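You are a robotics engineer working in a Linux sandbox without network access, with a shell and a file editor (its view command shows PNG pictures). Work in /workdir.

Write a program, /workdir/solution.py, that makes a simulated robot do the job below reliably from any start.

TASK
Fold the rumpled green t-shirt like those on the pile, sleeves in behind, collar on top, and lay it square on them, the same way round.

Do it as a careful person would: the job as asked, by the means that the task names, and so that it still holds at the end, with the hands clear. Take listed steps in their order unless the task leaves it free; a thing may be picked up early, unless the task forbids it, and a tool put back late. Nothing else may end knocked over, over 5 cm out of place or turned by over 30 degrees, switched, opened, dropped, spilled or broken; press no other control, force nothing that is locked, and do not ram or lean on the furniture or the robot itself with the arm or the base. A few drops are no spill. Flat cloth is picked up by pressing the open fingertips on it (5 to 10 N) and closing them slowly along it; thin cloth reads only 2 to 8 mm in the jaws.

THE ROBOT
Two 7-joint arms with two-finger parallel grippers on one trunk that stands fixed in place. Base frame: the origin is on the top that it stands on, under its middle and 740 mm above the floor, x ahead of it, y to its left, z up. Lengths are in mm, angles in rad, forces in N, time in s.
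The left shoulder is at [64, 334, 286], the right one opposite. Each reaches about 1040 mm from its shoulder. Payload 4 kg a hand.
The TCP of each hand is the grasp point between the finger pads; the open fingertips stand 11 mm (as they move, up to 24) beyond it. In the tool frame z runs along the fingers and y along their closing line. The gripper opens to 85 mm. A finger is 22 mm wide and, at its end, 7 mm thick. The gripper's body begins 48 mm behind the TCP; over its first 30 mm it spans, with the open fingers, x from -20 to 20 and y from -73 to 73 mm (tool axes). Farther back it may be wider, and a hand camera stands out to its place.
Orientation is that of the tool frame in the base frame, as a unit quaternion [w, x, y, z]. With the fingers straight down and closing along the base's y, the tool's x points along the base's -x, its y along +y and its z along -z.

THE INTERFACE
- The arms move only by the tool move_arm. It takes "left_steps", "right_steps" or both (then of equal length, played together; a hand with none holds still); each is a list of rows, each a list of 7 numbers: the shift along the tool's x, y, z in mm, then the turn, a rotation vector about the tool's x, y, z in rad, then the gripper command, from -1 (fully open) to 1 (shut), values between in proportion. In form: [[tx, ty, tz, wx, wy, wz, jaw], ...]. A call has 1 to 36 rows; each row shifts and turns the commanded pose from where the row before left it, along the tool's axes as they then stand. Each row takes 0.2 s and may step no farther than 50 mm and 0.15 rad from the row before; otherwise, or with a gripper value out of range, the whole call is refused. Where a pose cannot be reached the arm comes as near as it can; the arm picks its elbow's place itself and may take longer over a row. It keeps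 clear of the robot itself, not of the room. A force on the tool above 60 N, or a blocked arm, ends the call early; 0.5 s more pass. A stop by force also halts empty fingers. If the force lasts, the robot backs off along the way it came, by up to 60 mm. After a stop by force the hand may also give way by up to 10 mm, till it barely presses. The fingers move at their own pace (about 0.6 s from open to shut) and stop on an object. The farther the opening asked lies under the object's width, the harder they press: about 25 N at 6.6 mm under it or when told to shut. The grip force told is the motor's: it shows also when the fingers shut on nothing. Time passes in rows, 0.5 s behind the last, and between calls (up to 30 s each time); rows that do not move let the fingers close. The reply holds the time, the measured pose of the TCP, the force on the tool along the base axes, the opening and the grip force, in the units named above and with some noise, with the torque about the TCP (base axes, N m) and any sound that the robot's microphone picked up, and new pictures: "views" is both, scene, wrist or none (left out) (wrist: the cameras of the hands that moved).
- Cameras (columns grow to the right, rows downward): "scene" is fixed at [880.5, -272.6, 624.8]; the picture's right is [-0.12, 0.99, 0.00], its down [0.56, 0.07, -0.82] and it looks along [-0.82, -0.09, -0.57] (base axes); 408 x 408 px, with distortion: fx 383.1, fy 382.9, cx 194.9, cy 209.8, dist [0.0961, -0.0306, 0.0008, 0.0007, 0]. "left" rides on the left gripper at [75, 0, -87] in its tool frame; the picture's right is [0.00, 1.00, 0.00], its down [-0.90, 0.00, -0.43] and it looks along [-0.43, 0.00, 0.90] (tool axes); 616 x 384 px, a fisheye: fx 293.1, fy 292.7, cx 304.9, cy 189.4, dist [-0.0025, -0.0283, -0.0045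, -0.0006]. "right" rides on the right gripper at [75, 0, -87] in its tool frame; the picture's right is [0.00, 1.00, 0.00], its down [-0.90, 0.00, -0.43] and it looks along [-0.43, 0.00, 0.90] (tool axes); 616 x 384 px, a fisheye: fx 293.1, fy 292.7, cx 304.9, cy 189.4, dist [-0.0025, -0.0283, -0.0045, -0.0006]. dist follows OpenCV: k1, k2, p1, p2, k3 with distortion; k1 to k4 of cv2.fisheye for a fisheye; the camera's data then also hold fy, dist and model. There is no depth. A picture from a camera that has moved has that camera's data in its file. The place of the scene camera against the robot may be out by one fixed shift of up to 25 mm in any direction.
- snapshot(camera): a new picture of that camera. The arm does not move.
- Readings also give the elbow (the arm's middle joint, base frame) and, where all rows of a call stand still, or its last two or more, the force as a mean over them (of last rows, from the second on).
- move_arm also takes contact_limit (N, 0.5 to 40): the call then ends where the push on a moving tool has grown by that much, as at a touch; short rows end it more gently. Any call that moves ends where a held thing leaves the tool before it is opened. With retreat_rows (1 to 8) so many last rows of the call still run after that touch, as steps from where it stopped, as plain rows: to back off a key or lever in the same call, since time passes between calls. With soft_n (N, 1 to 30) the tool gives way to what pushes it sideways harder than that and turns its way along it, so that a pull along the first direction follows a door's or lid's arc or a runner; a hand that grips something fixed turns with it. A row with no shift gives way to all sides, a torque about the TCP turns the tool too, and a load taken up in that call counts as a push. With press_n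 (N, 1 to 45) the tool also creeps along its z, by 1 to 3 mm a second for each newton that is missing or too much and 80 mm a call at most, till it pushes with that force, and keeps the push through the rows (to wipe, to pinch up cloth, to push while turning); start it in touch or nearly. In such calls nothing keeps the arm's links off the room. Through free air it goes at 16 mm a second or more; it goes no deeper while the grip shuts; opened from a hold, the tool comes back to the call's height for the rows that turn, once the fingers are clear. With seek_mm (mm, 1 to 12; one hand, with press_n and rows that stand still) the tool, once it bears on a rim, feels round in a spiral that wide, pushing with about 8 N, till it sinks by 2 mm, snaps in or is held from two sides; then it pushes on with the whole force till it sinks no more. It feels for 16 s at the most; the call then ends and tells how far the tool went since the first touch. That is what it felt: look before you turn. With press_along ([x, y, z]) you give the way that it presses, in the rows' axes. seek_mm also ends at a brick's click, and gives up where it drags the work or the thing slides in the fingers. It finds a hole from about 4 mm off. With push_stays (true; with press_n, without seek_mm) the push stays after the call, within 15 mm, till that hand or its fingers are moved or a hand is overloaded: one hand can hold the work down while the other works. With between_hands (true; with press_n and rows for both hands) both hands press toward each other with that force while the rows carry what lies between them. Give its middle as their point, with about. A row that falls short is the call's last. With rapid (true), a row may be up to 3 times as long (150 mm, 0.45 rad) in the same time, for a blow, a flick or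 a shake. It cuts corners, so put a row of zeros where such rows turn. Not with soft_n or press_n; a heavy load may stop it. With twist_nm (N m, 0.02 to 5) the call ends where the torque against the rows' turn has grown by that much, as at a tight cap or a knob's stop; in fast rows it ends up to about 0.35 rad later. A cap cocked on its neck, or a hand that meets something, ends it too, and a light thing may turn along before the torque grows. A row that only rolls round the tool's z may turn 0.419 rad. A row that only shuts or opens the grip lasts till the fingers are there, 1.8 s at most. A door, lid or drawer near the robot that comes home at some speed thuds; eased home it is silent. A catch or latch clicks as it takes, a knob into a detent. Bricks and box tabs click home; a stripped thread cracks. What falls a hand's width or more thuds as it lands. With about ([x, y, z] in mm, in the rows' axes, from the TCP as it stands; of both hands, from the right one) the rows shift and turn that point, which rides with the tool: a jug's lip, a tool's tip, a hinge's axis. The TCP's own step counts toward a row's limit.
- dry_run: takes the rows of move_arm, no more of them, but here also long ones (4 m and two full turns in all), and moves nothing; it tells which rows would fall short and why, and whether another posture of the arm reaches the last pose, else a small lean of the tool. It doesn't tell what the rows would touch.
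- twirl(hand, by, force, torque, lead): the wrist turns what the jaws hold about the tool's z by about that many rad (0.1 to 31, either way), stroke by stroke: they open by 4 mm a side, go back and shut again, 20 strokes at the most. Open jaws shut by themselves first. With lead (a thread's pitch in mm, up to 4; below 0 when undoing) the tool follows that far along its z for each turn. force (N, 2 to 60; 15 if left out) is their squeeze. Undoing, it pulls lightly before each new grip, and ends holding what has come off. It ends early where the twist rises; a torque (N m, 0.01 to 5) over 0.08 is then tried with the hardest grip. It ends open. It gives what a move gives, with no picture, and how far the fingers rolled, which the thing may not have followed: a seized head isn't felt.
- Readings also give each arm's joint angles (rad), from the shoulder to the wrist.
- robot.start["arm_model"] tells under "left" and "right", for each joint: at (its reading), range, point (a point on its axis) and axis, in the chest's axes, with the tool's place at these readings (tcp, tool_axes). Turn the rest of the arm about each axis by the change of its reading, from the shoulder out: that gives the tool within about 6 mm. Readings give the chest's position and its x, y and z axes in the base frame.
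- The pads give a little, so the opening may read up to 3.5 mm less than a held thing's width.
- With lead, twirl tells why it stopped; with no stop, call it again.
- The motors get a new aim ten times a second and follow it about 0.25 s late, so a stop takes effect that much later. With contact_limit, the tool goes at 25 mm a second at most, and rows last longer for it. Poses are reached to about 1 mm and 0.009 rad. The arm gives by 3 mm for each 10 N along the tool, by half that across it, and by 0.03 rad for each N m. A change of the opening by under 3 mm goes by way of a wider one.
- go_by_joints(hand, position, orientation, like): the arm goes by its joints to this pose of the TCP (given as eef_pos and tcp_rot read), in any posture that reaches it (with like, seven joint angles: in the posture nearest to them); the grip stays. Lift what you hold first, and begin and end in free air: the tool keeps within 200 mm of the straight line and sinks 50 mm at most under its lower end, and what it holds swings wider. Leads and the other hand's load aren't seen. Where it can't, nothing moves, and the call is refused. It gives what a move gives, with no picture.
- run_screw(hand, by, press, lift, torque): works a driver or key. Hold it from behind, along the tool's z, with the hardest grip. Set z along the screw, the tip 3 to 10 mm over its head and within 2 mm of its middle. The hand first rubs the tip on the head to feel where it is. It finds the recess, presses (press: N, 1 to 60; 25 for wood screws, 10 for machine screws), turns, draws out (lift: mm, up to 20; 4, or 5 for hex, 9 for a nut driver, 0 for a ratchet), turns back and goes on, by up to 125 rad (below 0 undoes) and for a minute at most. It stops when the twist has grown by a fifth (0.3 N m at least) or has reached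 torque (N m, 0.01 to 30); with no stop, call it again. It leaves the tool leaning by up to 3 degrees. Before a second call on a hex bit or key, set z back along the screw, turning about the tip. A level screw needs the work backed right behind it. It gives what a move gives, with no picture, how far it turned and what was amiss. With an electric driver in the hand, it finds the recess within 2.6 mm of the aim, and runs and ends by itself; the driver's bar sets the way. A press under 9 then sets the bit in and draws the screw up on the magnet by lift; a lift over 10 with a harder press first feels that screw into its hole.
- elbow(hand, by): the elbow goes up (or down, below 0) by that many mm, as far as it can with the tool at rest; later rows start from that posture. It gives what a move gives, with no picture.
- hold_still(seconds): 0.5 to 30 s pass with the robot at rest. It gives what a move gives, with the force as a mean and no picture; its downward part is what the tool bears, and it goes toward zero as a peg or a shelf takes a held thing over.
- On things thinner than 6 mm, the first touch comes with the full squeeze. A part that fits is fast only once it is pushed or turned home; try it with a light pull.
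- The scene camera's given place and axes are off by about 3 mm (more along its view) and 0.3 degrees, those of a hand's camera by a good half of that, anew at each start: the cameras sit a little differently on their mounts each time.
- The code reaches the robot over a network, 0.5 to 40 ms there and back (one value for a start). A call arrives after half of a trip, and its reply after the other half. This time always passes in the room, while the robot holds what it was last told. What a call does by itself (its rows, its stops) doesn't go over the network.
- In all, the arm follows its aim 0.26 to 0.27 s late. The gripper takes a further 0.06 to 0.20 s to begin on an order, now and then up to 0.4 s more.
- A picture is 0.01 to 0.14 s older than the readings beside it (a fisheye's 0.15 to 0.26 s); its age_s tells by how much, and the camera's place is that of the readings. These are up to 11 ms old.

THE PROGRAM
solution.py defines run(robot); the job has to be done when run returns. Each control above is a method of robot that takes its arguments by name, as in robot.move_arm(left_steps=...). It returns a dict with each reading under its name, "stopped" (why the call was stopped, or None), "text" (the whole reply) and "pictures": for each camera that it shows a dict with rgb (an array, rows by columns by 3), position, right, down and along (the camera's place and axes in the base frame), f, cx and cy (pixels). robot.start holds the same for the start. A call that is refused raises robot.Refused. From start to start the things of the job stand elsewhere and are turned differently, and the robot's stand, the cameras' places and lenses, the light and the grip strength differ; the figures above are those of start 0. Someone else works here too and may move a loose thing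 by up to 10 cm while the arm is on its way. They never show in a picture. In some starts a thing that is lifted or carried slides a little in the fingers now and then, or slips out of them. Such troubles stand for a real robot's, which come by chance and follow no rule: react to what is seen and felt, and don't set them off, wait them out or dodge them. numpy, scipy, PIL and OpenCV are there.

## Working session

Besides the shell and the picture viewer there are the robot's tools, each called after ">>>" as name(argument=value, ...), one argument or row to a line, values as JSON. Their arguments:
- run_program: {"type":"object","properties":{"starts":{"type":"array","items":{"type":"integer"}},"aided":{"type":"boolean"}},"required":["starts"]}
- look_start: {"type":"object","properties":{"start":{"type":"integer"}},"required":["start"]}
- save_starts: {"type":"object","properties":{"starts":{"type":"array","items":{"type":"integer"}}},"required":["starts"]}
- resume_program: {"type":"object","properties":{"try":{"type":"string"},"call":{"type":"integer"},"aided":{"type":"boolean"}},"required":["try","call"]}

Start 0 reads:
clock: 0.0
left_eef_pos: [451.9, -86.5, 269.4]
left_tcp_rot: [0.0, 0.0, 1.0, -0.001]
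left_ft_force: [0.0, 0.5, 0.4]
left_moment: [0.02, -0.02, 0.02]
left_gripper_width: 85.2
left_grip_force: 0.1
left_joint angles: [0.74, 0.672, -0.159, 1.023, 0.099, 1.45, 2.265]
left_elbow: [254.9, 156.2, 613.9]
right_eef_pos: [429.6, -579.3, 304.6]
right_tcp_rot: [0.0, 0.0, 1.0, 0.0]
right_ft_force: [0.6, 0.1, -0.4]
right_moment: [0.0, -0.02, -0.03]
right_gripper_width: 85.0
right_grip_force: 0.1
right_joint angles: [-0.29, 0.347, 0.44, 1.466, -0.148, 1.361, -2.403]
right_elbow: [196.7, -377.2, 681.1]
chest position: [0.1, -0.1, 285.8]
chest axes: [[1.0, 0.0, 0.0], [0.0, 1.0, 0.0], [0.0, 0.0, 1.0]]
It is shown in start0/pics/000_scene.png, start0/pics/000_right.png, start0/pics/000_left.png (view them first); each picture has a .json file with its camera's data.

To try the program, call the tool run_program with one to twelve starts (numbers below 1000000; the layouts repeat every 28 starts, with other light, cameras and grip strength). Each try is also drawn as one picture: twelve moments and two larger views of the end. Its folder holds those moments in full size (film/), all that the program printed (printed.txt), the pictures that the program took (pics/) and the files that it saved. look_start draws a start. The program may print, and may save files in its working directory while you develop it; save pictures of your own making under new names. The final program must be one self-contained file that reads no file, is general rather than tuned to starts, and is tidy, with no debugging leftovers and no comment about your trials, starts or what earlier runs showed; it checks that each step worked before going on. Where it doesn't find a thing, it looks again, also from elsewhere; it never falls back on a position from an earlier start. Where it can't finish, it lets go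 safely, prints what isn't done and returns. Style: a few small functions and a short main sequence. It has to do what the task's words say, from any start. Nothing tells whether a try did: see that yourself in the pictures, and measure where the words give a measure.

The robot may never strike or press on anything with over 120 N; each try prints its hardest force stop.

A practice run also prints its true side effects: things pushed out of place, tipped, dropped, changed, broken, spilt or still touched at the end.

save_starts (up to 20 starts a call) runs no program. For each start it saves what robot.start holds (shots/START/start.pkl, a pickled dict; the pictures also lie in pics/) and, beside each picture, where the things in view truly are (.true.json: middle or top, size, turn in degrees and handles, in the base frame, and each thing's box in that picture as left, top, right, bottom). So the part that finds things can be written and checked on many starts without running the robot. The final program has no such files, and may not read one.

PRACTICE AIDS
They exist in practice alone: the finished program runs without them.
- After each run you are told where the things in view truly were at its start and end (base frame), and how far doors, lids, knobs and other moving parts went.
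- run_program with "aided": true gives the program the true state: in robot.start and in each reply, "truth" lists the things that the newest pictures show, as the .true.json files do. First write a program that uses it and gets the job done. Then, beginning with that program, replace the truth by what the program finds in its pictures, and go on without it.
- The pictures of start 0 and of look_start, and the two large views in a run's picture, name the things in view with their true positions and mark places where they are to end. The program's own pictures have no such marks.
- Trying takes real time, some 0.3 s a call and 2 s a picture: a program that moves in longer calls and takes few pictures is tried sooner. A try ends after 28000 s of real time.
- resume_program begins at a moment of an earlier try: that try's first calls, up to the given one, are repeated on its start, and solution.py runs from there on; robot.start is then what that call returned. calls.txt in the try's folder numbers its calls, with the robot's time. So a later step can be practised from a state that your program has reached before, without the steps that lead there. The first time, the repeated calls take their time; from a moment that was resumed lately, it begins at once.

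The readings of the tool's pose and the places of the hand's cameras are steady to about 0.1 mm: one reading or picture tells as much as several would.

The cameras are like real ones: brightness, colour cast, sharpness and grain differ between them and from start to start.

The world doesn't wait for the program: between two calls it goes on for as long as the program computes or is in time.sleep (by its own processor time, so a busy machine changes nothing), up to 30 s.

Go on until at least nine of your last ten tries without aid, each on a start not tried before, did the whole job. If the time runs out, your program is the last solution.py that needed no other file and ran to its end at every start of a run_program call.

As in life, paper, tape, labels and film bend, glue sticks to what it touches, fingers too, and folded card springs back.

```bash
cd /workdir; ls -laR . | head -50; cat start0/pics/*.json; nproc; free -g; python3 -V; pip list 2>/dev/null
```

```text
.:
total 16
drwxr-xr-x  4 agent agent 4096 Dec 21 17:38 .
drwxr-xr-x 22 root  root  4096 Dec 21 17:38 ..
drwxr-xr-x  2 agent agent 4096 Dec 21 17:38 pics
drwxr-xr-x  3 agent agent 4096 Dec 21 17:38 start0

./pics:
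total 8
drwxr-xr-x 2 agent agent 4096 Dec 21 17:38 .
drwxr-xr-x 4 agent agent 4096 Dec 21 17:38 ..

./start0:
total 12
drwxr-xr-x 3 agent agent 4096 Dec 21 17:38 .
drwxr-xr-x 4 agent agent 4096 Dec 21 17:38 ..
drwxr-xr-x 2 agent agent 4096 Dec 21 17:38 pics

./start0/pics:
total 796
drwxr-xr-x 2 agent agent   4096 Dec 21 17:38 .
drwxr-xr-x 3 agent agent   4096 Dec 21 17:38 ..
-rw-r--r-- 1 agent agent    273 Jan  1  1970 000_left.json
-rw-r--r-- 1 agent agent 280372 Jan  1  1970 000_left.png
-rw-r--r-- 1 agent agent    274 Jan  1  1970 000_right.json
-rw-r--r-- 1 agent agent 285371 Jan  1  1970 000_right.png
-rw-r--r-- 1 agent agent    273 Jan  1  1970 000_scene.json
-rw-r--r-- 1 agent agent 224041 Jan  1  1970 000_scene.png
{"position": [376.7, -85.9, 355.9], "right": [-0.0002, 1.0, -0.0012], "down": [0.9023, 0.0006, 0.4311], "along": [0.4311, -0.0011, -0.9023], "f": 293.1, "cx": 304.9, "cy": 189.4, "fy": 292.7, "dist": [-0.0025, -0.0283, -0.0045, -0.0006], "model": "fisheye", "age_s": 0.183}{"position": [354.6, -579.6, 391.9], "right": [0.0003, 1.0, -0.0002], "down": [0.9025, -0.0002, 0.4306], "along": [0.4306, -0.0003, -0.9025], "f": 293.1, "cx": 304.9, "cy": 189.4, "fy": 292.7, "dist": [-0.0025, -0.0283, -0.0045, -0.0006], "model": "fisheye", "age_s": 0.222}{"position": [880.5, -272.6, 624.8], "right": [-0.1151, 0.9934, 0.0], "down": [0.5635, 0.0653, -0.8235], "along": [-0.818, -0.0948, -0.5673], "f": 383.1, "cx": 194.9, "cy": 209.8, "fy": 382.9, "dist": [0.0961, -0.0306, 0.0008, 0.0007, 0], "model": "radial", "age_s": 0.068}2
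               total        used        free      shared  buff/cache   available
Mem:               3           0           3           0           0           3
Swap:              0           0           0
Python 3.13.15
```

View /workdir/start0/pics/000_scene.png

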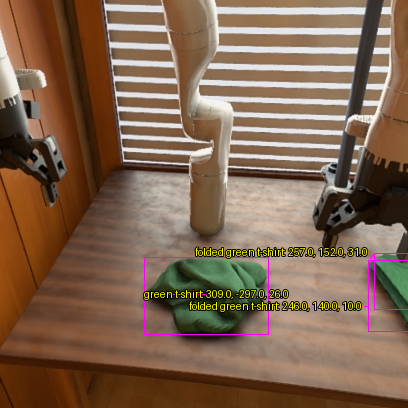

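View /workdir/start0/pics/000_left.png

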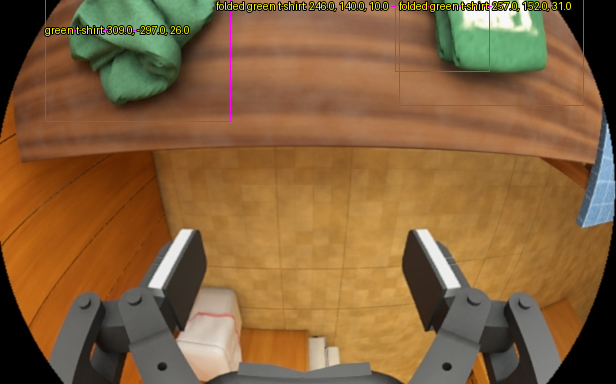

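View /workdir/start0/pics/000_right.png

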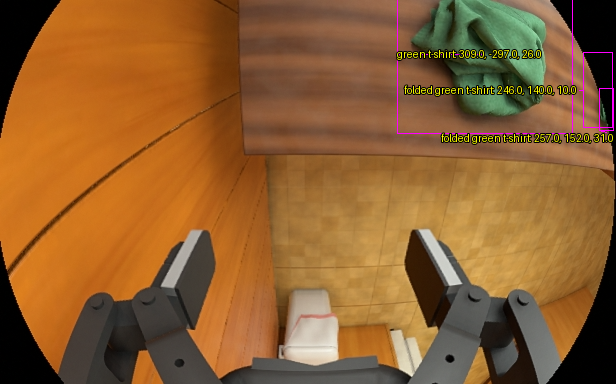

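>>> save_starts(
  starts=[0,1,2,3,4,5,6,7,8,9,10,11,12,13],
)

```text
shots/0: start.pkl, pics/000_scene.true.json, pics/000_right.true.json, pics/000_left.true.json
shots/1: start.pkl, pics/000_scene.true.json, pics/000_right.true.json, pics/000_left.true.json
shots/2: start.pkl, pics/000_scene.true.json, pics/000_right.true.json, pics/000_left.true.json
shots/3: start.pkl, pics/000_scene.true.json, pics/000_right.true.json, pics/000_left.true.json
shots/4: start.pkl, pics/000_scene.true.json, pics/000_right.true.json, pics/000_left.true.json
shots/5: start.pkl, pics/000_scene.true.json, pics/000_right.true.json, pics/000_left.true.json
shots/6: start.pkl, pics/000_scene.true.json, pics/000_right.true.json, pics/000_left.true.json
shots/7: start.pkl, pics/000_scene.true.json, pics/000_right.true.json, pics/000_left.true.json
shots/8: start.pkl, pics/000_scene.true.json, pics/000_right.true.json, pics/000_left.true.json
shots/9: start.pkl, pics/000_scene.true.json, pics/000_right.true.json, pics/000_left.true.json
shots/10: start.pkl, pics/000_scene.true.json, pics/000_right.true.json, pics/000_left.true.json
shots/11: start.pkl, pics/000_scene.true.json, pics/000_right.true.json, pics/000_left.true.json
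shots/12: start.pkl, pics/000_scene.true.json, pics/000_right.true.json, pics/000_left.true.json
shots/13: start.pkl, pics/000_scene.true.json, pics/000_right.true.json, pics/000_left.true.json
```

>>> look_start(
  start=1,
)

```text
clock: 0.0
left_eef_pos: [542.1, 36.8, 284.3]
left_tcp_rot: [0.0, 0.0, 1.0, 0.0]
left_ft_force: [-0.8, 0.1, -0.6]
left_moment: [0.0, 0.0, 0.01]
left_gripper_width: 85.2
left_grip_force: 0.1
left_joint angles: [0.401, 0.663, -0.307, 1.016, 0.188, 1.489, 2.48]
left_elbow: [301.5, 239.3, 619.1]
right_eef_pos: [510.6, -348.5, 288.9]
right_tcp_rot: [0.001, 0.0, 1.0, 0.0]
right_ft_force: [0.1, 0.1, 0.5]
right_moment: [0.03, -0.03, 0.01]
right_gripper_width: 85.4
right_grip_force: 0.1
right_joint angles: [0.656, 0.515, 1.124, 1.503, -0.466, 1.417, -2.653]
right_elbow: [235.0, -206.9, 646.3]
chest position: [-0.1, 0.2, 285.7]
chest axes: [[1.0, -0.0002, 0.0], [0.0002, 1.0, 0.0], [0.0, 0.0, 1.0]]
pictures: runs/002_start1/pics/000_scene.png, runs/002_start1/pics/000_right.png, runs/002_start1/pics/000_left.png
```

>>> save_starts(
  starts=[14,15,16,17,18,19,20,21,22,23,24,25,26,27],
)

```text
shots/14: start.pkl, pics/000_scene.true.json, pics/000_right.true.json, pics/000_left.true.json
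shots/15: start.pkl, pics/000_scene.true.json, pics/000_right.true.json, pics/000_left.true.json
shots/16: start.pkl, pics/000_scene.true.json, pics/000_right.true.json, pics/000_left.true.json
shots/17: start.pkl, pics/000_scene.true.json, pics/000_right.true.json, pics/000_left.true.json
shots/18: start.pkl, pics/000_scene.true.json, pics/000_right.true.json, pics/000_left.true.json
shots/19: start.pkl, pics/000_scene.true.json, pics/000_right.true.json, pics/000_left.true.json
shots/20: start.pkl, pics/000_scene.true.json, pics/000_right.true.json, pics/000_left.true.json
shots/21: start.pkl, pics/000_scene.true.json, pics/000_right.true.json, pics/000_left.true.json
shots/22: start.pkl, pics/000_scene.true.json, pics/000_right.true.json, pics/000_left.true.json
shots/23: start.pkl, pics/000_scene.true.json, pics/000_right.true.json, pics/000_left.true.json
shots/24: start.pkl, pics/000_scene.true.json, pics/000_right.true.json, pics/000_left.true.json
shots/25: start.pkl, pics/000_scene.true.json, pics/000_right.true.json, pics/000_left.true.json
shots/26: start.pkl, pics/000_scene.true.json, pics/000_right.true.json, pics/000_left.true.json
shots/27: start.pkl, pics/000_scene.true.json, pics/000_right.true.json, pics/000_left.true.json
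```

```bash
cd /workdir; ls shots/0 shots/0/pics; cat shots/0/pics/*.true.json; python3 -c "
import pickle
d=pickle.load(open('shots/0/start.pkl','rb'))
for k,v in d.items():
    if k=='pictures':
        for c,p in v.items(): print(c,{a:(b if a!='rgb' else b.shape) for a,b in p.items()})
    else: print(k,v)
"; python3 -c "import sys,pkgutil; print([m.name for m in pkgutil.iter_modules() if 'site-packages' in str(m.module_finder)])"; which gcc g++ cc
```

```text
shots/0:
pics
start.pkl

shots/0/pics:
000_left.json
000_left.png
000_left.true.json
000_right.json
000_right.png
000_right.true.json
000_scene.json
000_scene.png
000_scene.true.json
{"time_s": 0.0, "things": [{"name": "green t-shirt", "centre": [309.0, -297.0, 26.0], "corners": [[412.0, -353.0, 5.0], [385.0, -231.0, 31.0], [229.0, -189.0, 7.0], [255.0, -398.0, 8.0]], "top_z": 73.0, "box": [45, -58, 230, 121]}, {"name": "folded green t-shirt", "centre": [257.0, 152.0, 31.0], "size": [189.0, 229.0, 21.0], "yaw": 101.0, "tilt": 0, "foot_top_z": [21.0, 42.0], "box": [399, -101, 583, 105]}, {"name": "folded green t-shirt", "centre": [246.0, 140.0, 10.0], "size": [189.0, 229.0, 21.0], "yaw": 98.0, "tilt": 0, "foot_top_z": [-2.0, 22.0], "box": [395, -90, 489, 71]}]}{"time_s": 0.0, "things": [{"name": "green t-shirt", "centre": [309.0, -297.0, 26.0], "corners": [[412.0, -353.0, 5.0], [385.0, -231.0, 31.0], [229.0, -189.0, 7.0], [255.0, -398.0, 8.0]], "top_z": 73.0, "box": [397, -29, 572, 133]}, {"name": "folded green t-shirt", "centre": [257.0, 152.0, 31.0], "size": [189.0, 229.0, 21.0], "yaw": 101.0, "tilt": 0, "foot_top_z": [21.0, 42.0], "box": [599, 88, 613, 130]}, {"name": "folded green t-shirt", "centre": [246.0, 140.0, 10.0], "size": [189.0, 229.0, 21.0], "yaw": 98.0, "tilt": 0, "foot_top_z": [-2.0, 22.0], "box":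 [583, 52, 612, 127]}]}{"time_s": 0.0, "things": [{"name": "green t-shirt", "centre": [309.0, -297.0, 26.0], "corners": [[412.0, -353.0, 5.0], [385.0, -231.0, 31.0], [229.0, -189.0, 7.0], [255.0, -398.0, 8.0]], "top_z": 73.0, "box": [144, 257, 268, 334]}, {"name": "folded green t-shirt", "centre": [257.0, 152.0, 31.0], "size": [189.0, 229.0, 21.0], "yaw": 101.0, "tilt": 0, "foot_top_z": [21.0, 42.0], "box": [374, 253, 410, 309]}, {"name": "folded green t-shirt", "centre": [246.0, 140.0, 10.0], "size": [189.0, 229.0, 21.0], "yaw": 98.0, "tilt": 0, "foot_top_z": [-2.0, 22.0], "box": [368, 260, 411, 331]}]}stopped None
text clock: 0.0
left_eef_pos: [451.9, -86.5, 269.4]
left_tcp_rot: [0.0, 0.0, 1.0, -0.001]
left_ft_force: [0.0, 0.5, 0.4]
left_moment: [0.02, -0.02, 0.02]
left_gripper_width: 85.2
left_grip_force: 0.1
left_joint angles: [0.74, 0.672, -0.159, 1.023, 0.099, 1.45, 2.265]
left_elbow: [254.9, 156.2, 613.9]
right_eef_pos: [429.6, -579.3, 304.6]
right_tcp_rot: [0.0, 0.0, 1.0, 0.0]
right_ft_force: [0.6, 0.1, -0.4]
right_moment: [0.0, -0.02, -0.03]
right_gripper_width: 85.0
right_grip_force: 0.1
right_joint angles: [-0.29, 0.347, 0.44, 1.466, -0.148, 1.361, -2.403]
right_elbow: [196.7, -377.2, 681.1]
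chest position: [0.1, -0.1, 285.8]
chest axes: [[1.0, 0.0, 0.0], [0.0, 1.0, 0.0], [0.0, 0.0, 1.0]]
clock 0.0
left_eef_pos [451.9, -86.5, 269.4]
left_tcp_rot [0.0, 0.0, 1.0, -0.001]
left_ft_force [0.0, 0.5, 0.4]
left_moment [0.02, -0.02, 0.02]
left_gripper_width 85.2
left_grip_force 0.1
left_joint angles [0.74, 0.672, -0.159, 1.023, 0.099, 1.45, 2.265]
left_elbow [254.9, 156.2, 613.9]
right_eef_pos [429.6, -579.3, 304.6]
right_tcp_rot [0.0, 0.0, 1.0, 0.0]
right_ft_force [0.6, 0.1, -0.4]
right_moment [0.0, -0.02, -0.03]
right_gripper_width 85.0
right_grip_force 0.1
right_joint angles [-0.29, 0.347, 0.44, 1.466, -0.148, 1.361, -2.403]
right_elbow [196.7, -377.2, 681.1]
chest position [0.1, -0.1, 285.8]
chest axes [[1.0, 0.0, 0.0], [0.0, 1.0, 0.0], [0.0, 0.0, 1.0]]
scene {'position': array([ 880.5, -272.6,  624.8]), 'right': array([-0.1151,  0.9934,  0.    ]), 'down': array([ 0.5635,  0.0653, -0.8235]), 'along': array([-0.818 , -0.0948, -0.5673]), 'f': 383.1, 'cx': 194.9, 'cy': 209.8, 'fy': 382.9, 'dist': array([ 0.0961, -0.0306,  0.0008,  0.0007,  0.    ]), 'model': 'radial', 'age_s': 0.068, 'rgb': (408, 408, 3)}
right {'position': array([ 354.6, -579.6,  391.9]), 'right': array([ 3.e-04,  1.e+00, -2.e-04]), 'down': array([ 9.025e-01, -2.000e-04,  4.306e-01]), 'along': array([ 4.306e-01, -3.000e-04, -9.025e-01]), 'f': 293.1, 'cx': 304.9, 'cy': 189.4, 'fy': 292.7, 'dist': array([-0.0025, -0.0283, -0.0045, -0.0006]), 'model': 'fisheye', 'age_s': 0.222, 'rgb': (384, 616, 3)}
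left {'position': array([376.7, -85.9, 355.9]), 'right': array([-2.0e-04,  1.0e+00, -1.2e-03]), 'down': array([9.023e-01, 6.000e-04, 4.311e-01]), 'along': array([ 0.4311, -0.0011, -0.9023]), 'f': 293.1, 'cx': 304.9, 'cy': 189.4, 'fy': 292.7, 'dist': array([-0.0025, -0.0283, -0.0045, -0.0006]), 'model': 'fisheye', 'age_s': 0.183, 'rgb': (384, 616, 3)}
arm_model {'left': {'at': [0.7395, 0.67248, -0.15848, 1.02364, 0.09896, 1.45089, 2.26561], 'range': [[-3.05433, 3.05433], [-2.19911, 2.19911], [-3.05433, 3.05433], [0.03491, 2.53073], [-3.05433, 3.05433], [-2.04204, 2.04204], [-3.05433, 3.05433]], 'point': [[60.0, 330.0, -128.3], [63.6, 334.0, 0.0], [164.7, 250.4, 164.6], [256.7, 157.9, 329.8], [384.5, -5.2, 305.8], [451.7, -86.1, 293.2], [451.7, -86.4, 125.8]], 'axis': [[0.0, 0.0, -1.0], [0.674, 0.7388, 0.0], [0.4602, -0.4199, 0.7823], [0.7567, 0.6463, -0.0983], [0.6359, -0.7626, -0.1183], [0.768, 0.6405, -0.0002], [0.0007, -0.0011, -1.0]], 'slides': [False, False, False, False, False, False, False], 'tcp': [451.8, -86.5, -16.3], 'tool_axes': [[-1.0, -0.0003, -0.0007], [-0.0003, 1.0, -0.0011], [0.0007, -0.0011, -1.0]]}, 'right': {'at': [-0.29042, 0.34767, 0.44035, 1.4659, -0.14905, 1.36118, -2.40314], 'range': [[-3.05433, 3.05433], [-2.19911, 2.19911], [-3.05433, 3.05433], [0.03491, 2.53073], [-3.05433, 3.05433], [-2.04204, 2.04204], [-3.05433, 3.05433]], 'point': [[60.0, -330.0, -128.3], [58.5, -335.1, 0.0], [125.3, -361.8, 197.8], [198.1, -377.5, 394.7], [352.9, -510.0, 350.4], [429.7, -579.6, 328.3], [429.8, -579.4, 160.9]], 'axis': [[0.0, 0.0, 1.0], [0.2863, 0.9581, 0.0], [-0.3264, 0.0975, -0.9402], [0.6429, 0.752, -0.1452], [-0.7232, 0.6585, 0.2081], [0.6732, 0.7394, 0.0], [0.0001, -0.0001, 1.0]], 'slides': [False, False, False, False, False, False, False], 'tcp': [429.7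, -579.4, 18.8], 'tool_axes': [[-1.0, 0.0001, 0.0001], [0.0001, 1.0, 0.0001], [-0.0001, 0.0001, -1.0]]}}
['OpenGL', 'PIL', 'absl', 'etils', 'fsspec', 'glfw', 'importlib_resources', 'mujoco', 'numpy', 'scipy', 'typing_extensions', 'zipp']which: no gcc in (/usr/local/sbin:/usr/local/bin:/usr/sbin:/usr/bin:/sbin:/bin)
which: no g++ in (/usr/local/sbin:/usr/local/bin:/usr/sbin:/usr/bin:/sbin:/bin)
which: no cc in (/usr/local/sbin:/usr/local/bin:/usr/sbin:/usr/bin:/sbin:/bin)
```

View /workdir/dev/m_a.png

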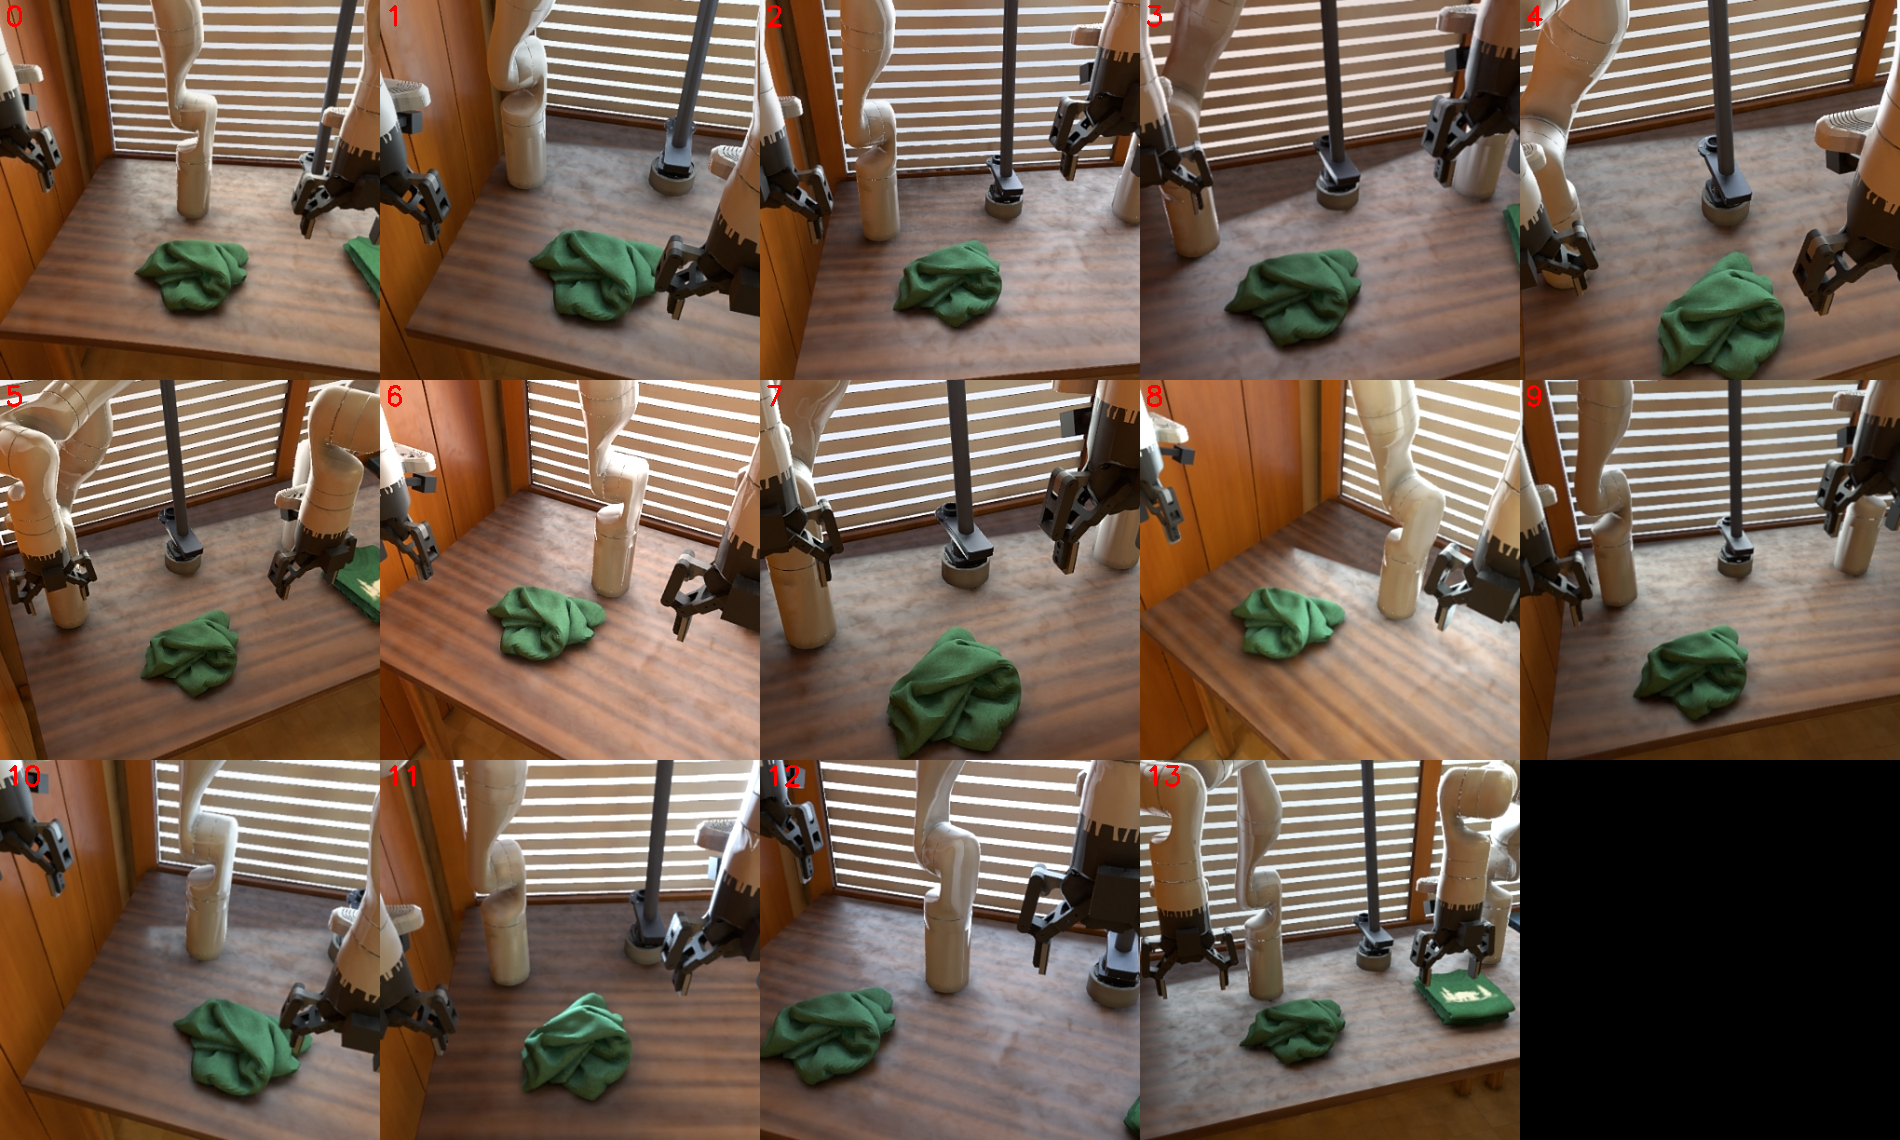

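View /workdir/dev/m_b.png

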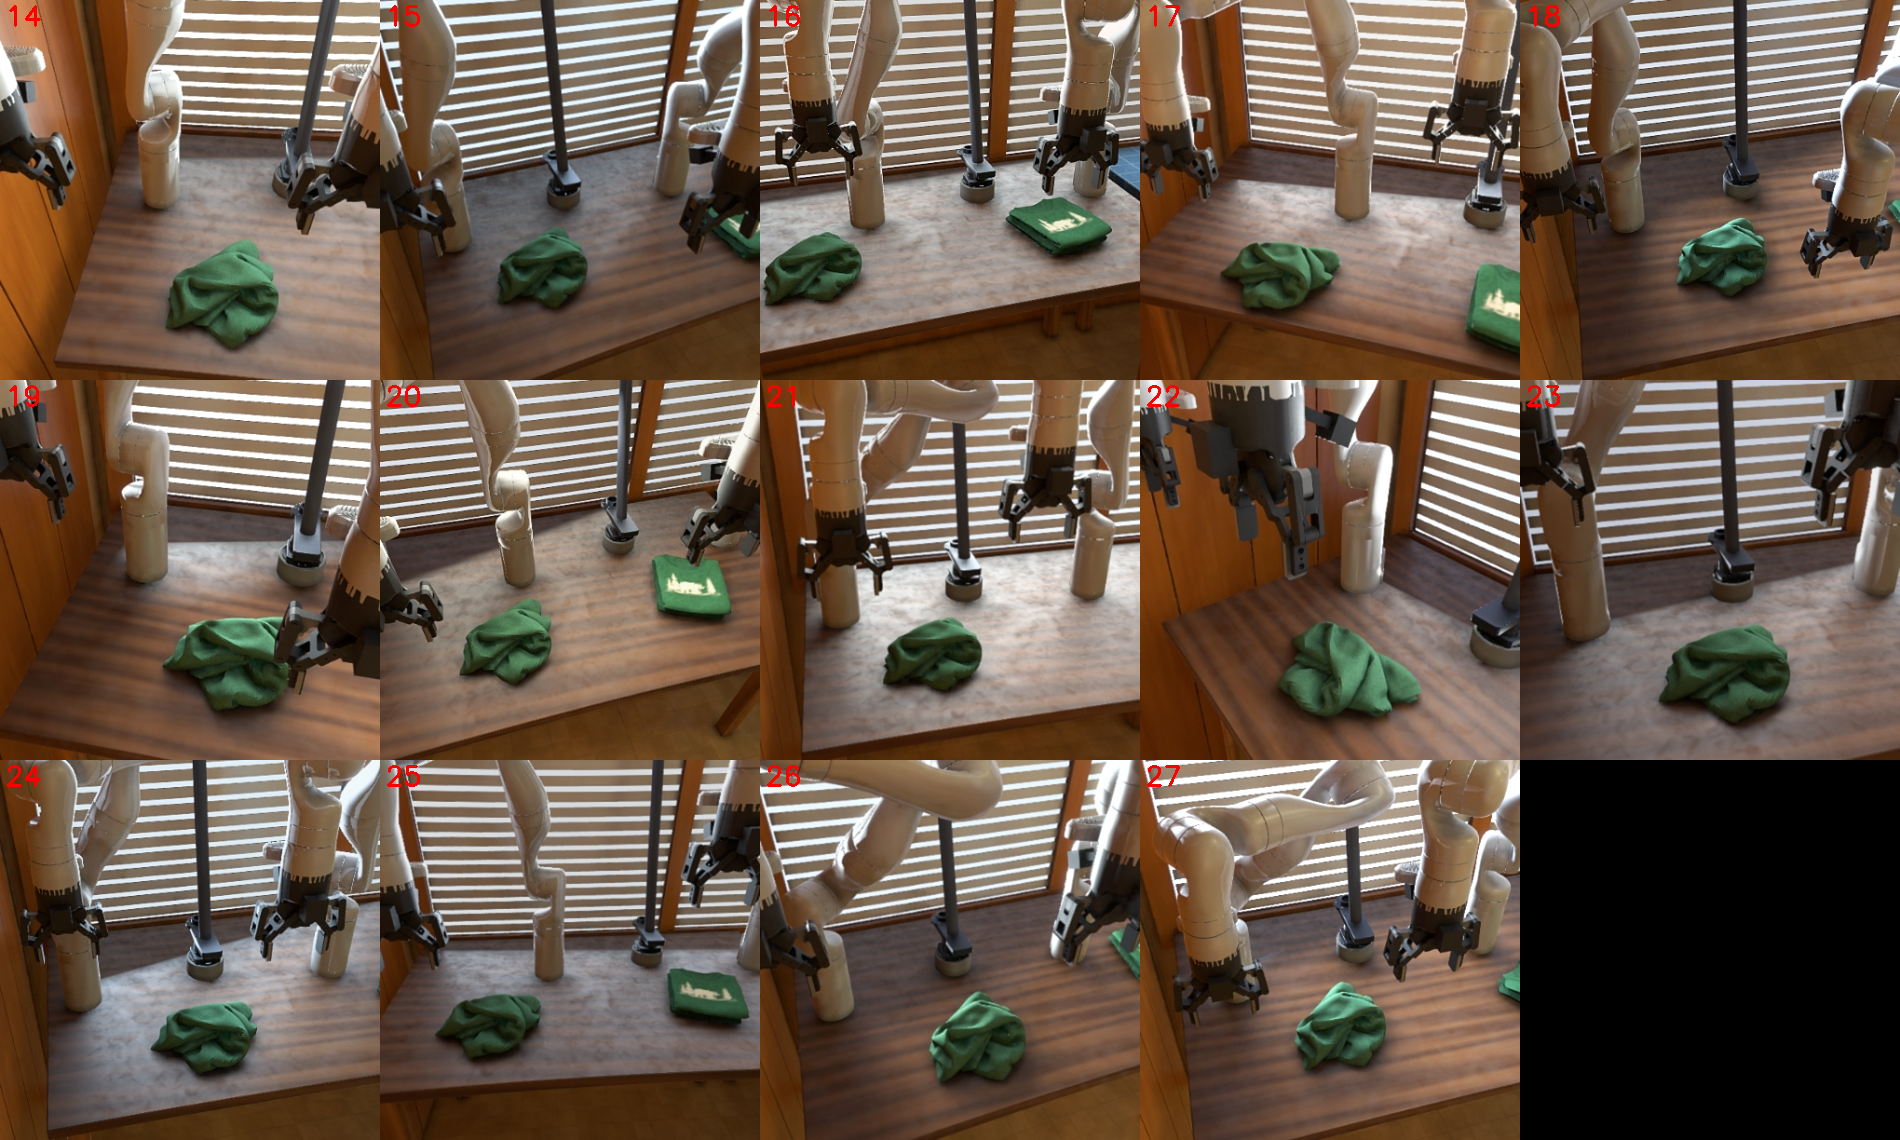

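```bash
cd /workdir; cat > dev/base.py <<'E'
import time
import numpy as np
import cv2
from scipy.spatial.transform import Rotation as Rot

HANDS = ("left", "right")
DOWN = np.diag([-1.0, 1.0, -1.0])


def unit(v):
    v = np.asarray(v, float)
    return v / max(np.linalg.norm(v), 1e-9)


def turn(axis, angle):
    return Rot.from_rotvec(unit(axis) * angle).as_matrix()


def down(yaw=0.0, pitch=0.0, roll=0.0):
    """Fingers down, closing along y; then pitched about y (fingers toward +x for pitch>0), then yawed."""
    return turn((0, 0, 1), yaw) @ turn((1, 0, 0), roll) @ turn((0, 1, 0), -pitch) @ DOWN


class Arms:
    def __init__(self, robot):
        self.robot = robot
        self.state = robot.start
        self.jaw = {h: (-1.0 if robot.start[h + "_gripper_width"] > 60 else 1.0) for h in HANDS}

    def pos(self, h):
        return np.array(self.state[h + "_eef_pos"], float)

    def rot(self, h):
        w, x, y, z = self.state[h + "_tcp_rot"]
        return Rot.from_quat([x, y, z, w]).as_matrix()

    def width(self, h):
        return self.state[h + "_gripper_width"]

    def force(self, h):
        return np.array(self.state[h + "_ft_force"], float)

    def play(self, paths, **opts):
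        """paths: hand -> list of (pos, rot, jaw), one a row."""
        n = len(next(iter(paths.values())))
        for i in range(0, n, 36):
            args = dict(opts)
            if i + 36 < n:
                args.pop("views", None)
            for h, path in paths.items():
                p, R = (self.pos(h), self.rot(h)) if i == 0 else path[i - 1][:2]
                rows = []
                for q, Q, jaw in path[i:i + 36]:
                    rows.append([*map(float, R.T @ (q - p)), *map(float, Rot.from_matrix(R.T @ Q).as_rotvec()), float(jaw)])
                    p, R = q, Q
                    self.jaw[h] = jaw
                args[h + "_steps"] = rows
            t = time.time()
            self.state = self.robot.move_arm(**args)
            s = self.state
            print("move", len(rows), "rt %.1f" % (time.time() - t), "clk", s["clock"], s["stopped"] or "",
                  *["%s %s w%.1f F%s" % (h[0], s[h + "_eef_pos"], s[h + "_gripper_width"], s[h + "_ft_force"]) for h in paths])
            if self.state["stopped"]:
                break
        return self.state

    def go(self, *legs, step=45.0, swing=0.14, hold=0, **opts):
        """Each leg: dict hand -> (pos, rot or None, jaw or None); straight lines, hands in step."""
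        hands = [h for h in HANDS if any(h in leg for leg in legs)]
        cur = {h: (self.pos(h), self.rot(h), self.jaw[h]) for h in hands}
        paths = {h: [] for h in hands}
        for leg in legs:
            goal, n = {}, max(1, leg.get("rows", 1))
            for h in hands:
                g = tuple(leg.get(h, ())) + (None,) * 3
                goal[h] = tuple(c if v is None else np.asarray(v, float) for c, v in zip(cur[h], g))
                n = max(n, int(np.ceil(np.linalg.norm(goal[h][0] - cur[h][0]) / leg.get("step", step))),
                        int(np.ceil(Rot.from_matrix(cur[h][1].T @ goal[h][1]).magnitude() / swing)))
            for h in hands:
                (p, R, j), (q, Q, k) = cur[h], goal[h]
                w = Rot.from_matrix(R.T @ Q).as_rotvec()
                paths[h] += [(p + (q - p) * f, R @ Rot.from_rotvec(w * f).as_matrix(), j + (k - j) * f) for f in np.arange(1, n + 1) / n]
            cur = goal
        for h in hands:
            paths[h] += [paths[h][-1]] * hold
        return self.play(paths, **opts)

    def snap(self, cam):
        return self.robot.snapshot(camera=cam)["pictures"][cam]
E
cat > dev/e1.py <<'E'
import os, sys
def run(robot):
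    print(os.getcwd(), os.listdir('.'), os.path.exists('/workdir/dev/base.py'), [a for a in dir(robot) if not a.startswith('_')])
    A = Arms(robot)
    print(robot.start.get('truth'))
    A.go({'left': ([300,150,380], down(0,-0.44)), 'right': ([300,-300,380], down(0,-0.44))}, hold=2, views='both')
    print(A.state['text'])
    A.go({'left': ([290,150,150], down(0,-0.44)), 'right': ([340,-300,170], down(0,-0.44))}, hold=2, views='both')
    A.go({'left': ([330,250,550], down(0,-0.3)), 'right': ([330,-250,550], down(0,-0.3))}, hold=2, views='both')
    print(A.state['text'])
E
cat dev/base.py dev/e1.py > solution.py
```

```text
(no output)
```

>>> run_program(
  starts=[0],
  aided=true,
)

```text
start 0: the program ran to its end; ended at 8 s after 3 calls; force stops 0; side effects: none; picture: runs/004_start0/film.png
truly, at the start (base frame, mm): green t-shirt middle [309.0, -297.0, 26.0]; folded green t-shirt middle [257.0, 152.0, 31.0], turned 101.0 degrees; folded green t-shirt middle [246.0, 140.0, 10.0], turned 98.0 degrees
truly, at the end (base frame, mm): green t-shirt middle [309.0, -297.0, 26.0]; folded green t-shirt middle [257.0, 152.0, 31.0], turned 101.0 degrees
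0.0, 10.0], 'size': [189.0, 229.0, 21.0], 'yaw': 98.0, 'tilt': 0, 'foot_top_z': [-2.0, 22.0]}]
move 10 rt 6.2 clk 3.1  l [300.7, 151.1, 379.9] w85.2 F[0.6, -0.2, -0.2] r [299.9, -298.9, 381.8] w85.0 F[0.5, 0.2, 0.1]
clock: 3.1
left_eef_pos: [300.7, 151.1, 379.9]
left_tcp_rot: [-0.217, -0.001, 0.976, 0.0]
left_ft_force: [0.6, -0.2, -0.2]
left_mean force: [-0.02, 0.16, 0.14]
left_moment: [-0.02, 0.02, -0.02]
left_gripper_width: 85.2
left_grip_force: 0.0
left_joint angles: [0.278, 0.253, -0.225, 1.433, -0.157, 1.847, 2.621]
left_elbow: [161.1, 305.4, 691.4]
right_eef_pos: [299.9, -298.9, 381.8]
right_tcp_rot: [-0.218, 0.001, 0.976, -0.001]
right_ft_force: [0.5, 0.2, 0.1]
right_mean force: [-0.22, 0.29, 0.24]
right_moment: [0.0, -0.01, 0.01]
right_gripper_width: 85.0
right_grip_force: 0.0
right_joint angles: [0.775, 0.173, 0.841, 1.574, -0.093, 1.892, -3.063]
right_elbow: [119.7, -281.1, 699.8]
left joints allow a turn about the tool's z of: [0.524, -5.934]
right joints allow a turn about the tool's z of: [0.0, -6.283]
chest position: [0.1, -0.1, 285.8]
chest axes: [[1.0, 0.0, 0.0], [0.0, 1.0, 0.0], [0.0, 0.0, 1.0]]
move 8 rt 5.4 clk 5.3  l [288.8, 150.3, 149.7] w85.2 F[-0.2, 0.2, -1.5] r [341.6, -298.9, 167.8] w85.0 F[0.2, -0.3, -0.6]
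move 12 rt 7.9 clk 8.4  l [321.4, 229.7, 461.4] w85.2 F[0.1, 1.2, -0.3] r [330.4, -266.1, 447.3] w85.0 F[0.7, 0.2, 0.6]
clock: 8.4
left_eef_pos: [321.4, 229.7, 461.4]
left_tcp_rot: [-0.165, 0.0, 0.986, -0.002]
left_ft_force: [0.1, 1.2, -0.3]
left_moment: [-0.01, 0.01, -0.01]
left_gripper_width: 85.2
left_grip_force: 0.0
left_joint angles: [-0.044, 0.178, -0.398, 1.236, -0.054, 2.051, 2.766]
left_elbow: [133.7, 340.5, 700.7]
left hand out of reach, approached as far as the arm can: row 8 (row 8: joint 6 at its end (1 is at the shoulder); short by 5.0 mm and 0.0 rad)
right_eef_pos: [330.4, -266.1, 447.3]
right_tcp_rot: [-0.164, -0.003, 0.986, 0.001]
right_ft_force: [0.7, 0.2, 0.6]
right_moment: [0.01, -0.05, 0.0]
right_gripper_width: 85.0
right_grip_force: 0.2
right_joint angles: [1.0, 0.22, 1.105, 1.319, -0.176, 2.047, -3.065]
right_elbow: [123.1, -252.6, 696.7]
right hand out of reach, approached as far as the arm can: row 8 (row 8: joint 6, 7 at its end (1 is at the shoulder); short by 26.0 mm and 0.0 rad)
left joints allow a turn about the tool's z of: [0.349, -5.76]
right joints allow a turn about the tool's z of: [0.0, -6.283]
chest position: [0.1, -0.1, 285.8]
chest axes: [[1.0, 0.0, 0.0], [0.0, 1.0, 0.0], [0.0, 0.0, 1.0]]
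```

```bash
cd /workdir; ls -R runs/004_start0; head -c 1500 runs/004_start0/printed.txt; cat runs/004_start0/calls.txt
```

```text
runs/004_start0:
calls.txt
film
film.png
pics
printed.txt
solution.py

runs/004_start0/film:
00_0s.png
01_0s.png
02_3s.png
03_3s.png
04_3s.png
05_5s.png
06_5s.png
07_8s.png
08_8s.png
09_8s.png
10_8s.png
11_8s.png

runs/004_start0/pics:
000_left.json
000_left.png
000_right.json
000_right.png
000_scene.json
000_scene.png
001_left.json
001_left.png
001_right.json
001_right.png
001_scene.json
001_scene.png
002_left.json
002_left.png
002_right.json
002_right.png
002_scene.json
002_scene.png
003_left.json
003_left.png
003_right.json
003_right.png
003_scene.json
003_scene.png
/workdir/runs/004_start0 ['.link', 'solution.py', 'printed.txt', 'pics'] True ['Refused', 'start']
[{'name': 'green t-shirt', 'centre': [309.0, -297.0, 26.0], 'corners': [[412.0, -353.0, 5.0], [385.0, -231.0, 31.0], [229.0, -189.0, 7.0], [255.0, -398.0, 8.0]], 'top_z': 73.0}, {'name': 'folded green t-shirt', 'centre': [257.0, 152.0, 31.0], 'size': [189.0, 229.0, 21.0], 'yaw': 101.0, 'tilt': 0, 'foot_top_z': [21.0, 42.0]}, {'name': 'folded green t-shirt', 'centre': [246.0, 140.0, 10.0], 'size': [189.0, 229.0, 21.0], 'yaw': 98.0, 'tilt': 0, 'foot_top_z': [-2.0, 22.0]}]
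move 10 rt 6.2 clk 3.1  l [300.7, 151.1, 379.9] w85.2 F[0.6, -0.2, -0.2] r [299.9, -298.9, 381.8] w85.0 F[0.5, 0.2, 0.1]
clock: 3.1
left_eef_pos: [300.7, 151.1, 379.9]
left_tcp_rot: [-0.217, -0.001, 0.976, 0.0]
left_ft_force: [0.6, -0.2, -0.2]
left_mean force: [-0.02, 0.16, 0.14]
left_moment: [-0.02, 0.02, -0.02]
left_gripper_width: 85.2
left_grip_force: 0.0
left_joint angles: [0.278, 0.253, -0.225, 1.433, -0.157, 1.847, 2.621]
left_elbow: [161.1, 305.4, 691.4]
right_eef_pos: [299.9, -298.9, 381.8]
right_tcp_rot: [-0.218, 0.001, 0.976, -0.001]
right_ft_force: [0.5, 0.2, 0.1]
right_mean force: [-0.22, 0.29, 0.24]
right_moment: [0.0, -0.01, 0.01]
right_gripper_width: 85.0
right_grip_force: 0.0
right_joint angles: [0.775, 0.173, 0.841, 1.574, -0.093, 1.892, -3.063]
right_elbow: [119.7, -281.1, 699.8]
left joints allow a turn about the tool's z of: [0.524, -5.934]
right joints allow a turn about the tool's z of: [0.01 3.1 s move_arm
2 5.3 s move_arm
3 8.4 s move_arm
```

View /workdir/runs/004_start0/film.png

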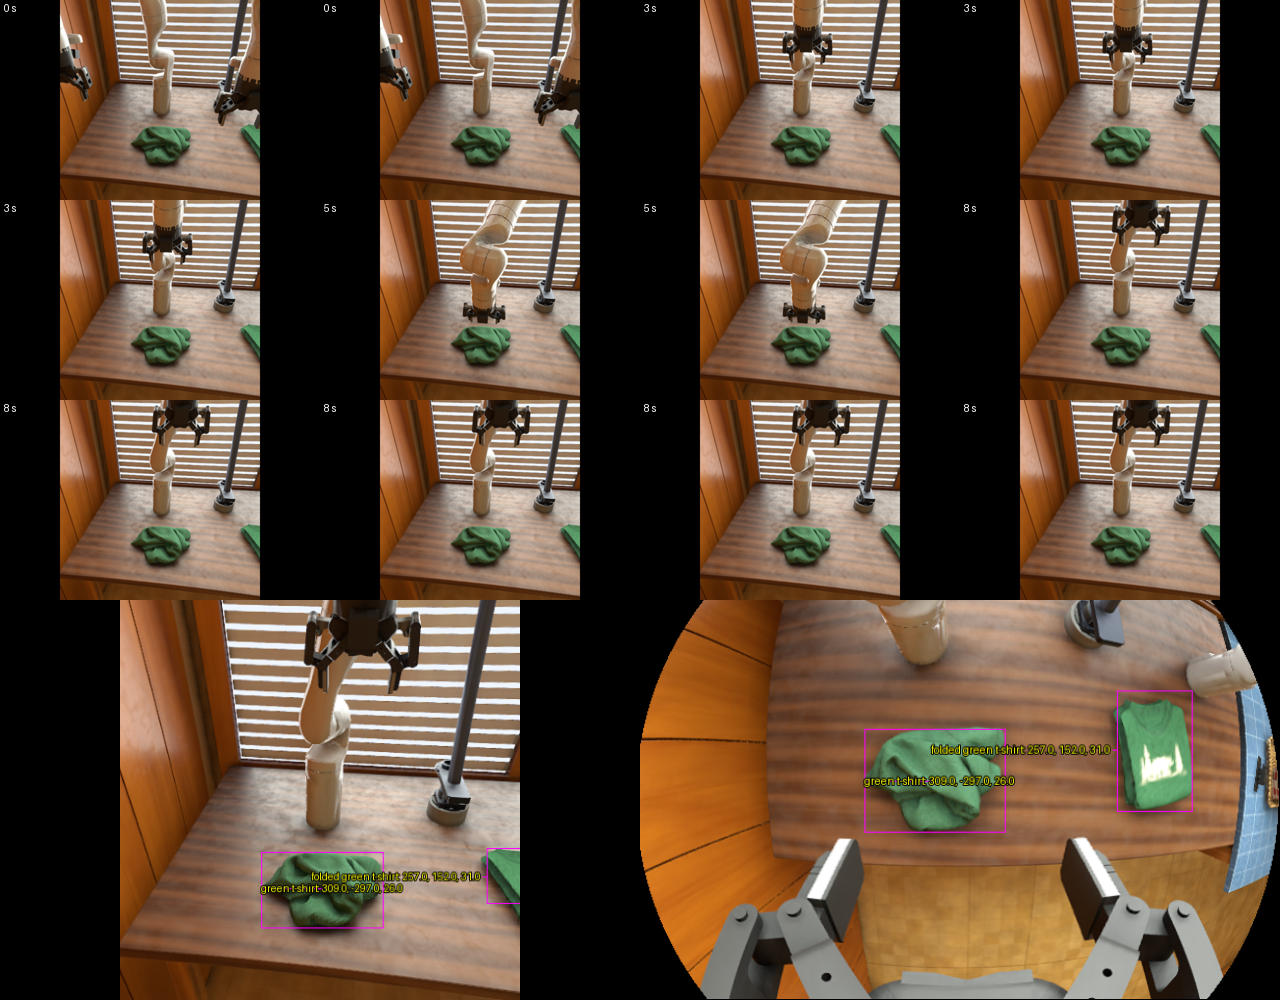

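```bash
cd /workdir; cat > dev/mont.py <<'E'
import sys, cv2, numpy as np
# usage: mont.py out cols scale files...
out,cols,scale=sys.argv[1],int(sys.argv[2]),float(sys.argv[3])
ims=[]
for f in sys.argv[4:]:
    im=cv2.imread(f)
    if im is None: continue
    im=cv2.resize(im,None,fx=scale,fy=scale,interpolation=cv2.INTER_CUBIC if scale>1 else cv2.INTER_AREA)
    p=f.split('/'); lab=(p[1] if p[0]=='runs' else '')+' '+p[-1][:-4]
    cv2.putText(im,lab,(3,14),0,0.45,(0,0,0),3);cv2.putText(im,lab,(3,14),0,0.45,(0,255,255),1)
    ims.append(im)
H=max(i.shape[0] for i in ims);W=max(i.shape[1] for i in ims)
rows=(len(ims)+cols-1)//cols
M=np.zeros((rows*H,cols*W,3),np.uint8)
for k,im in enumerate(ims):
    r,c=divmod(k,cols); M[r*H:r*H+im.shape[0],c*W:c*W+im.shape[1]]=im
cv2.imwrite(out,M)
E
P=runs/004_start0/pics; python3 dev/mont.py dev/v.png 2 1.5 $P/001_left.png $P/001_right.png $P/002_left.png $P/002_right.png
```

```text
(no output)
```

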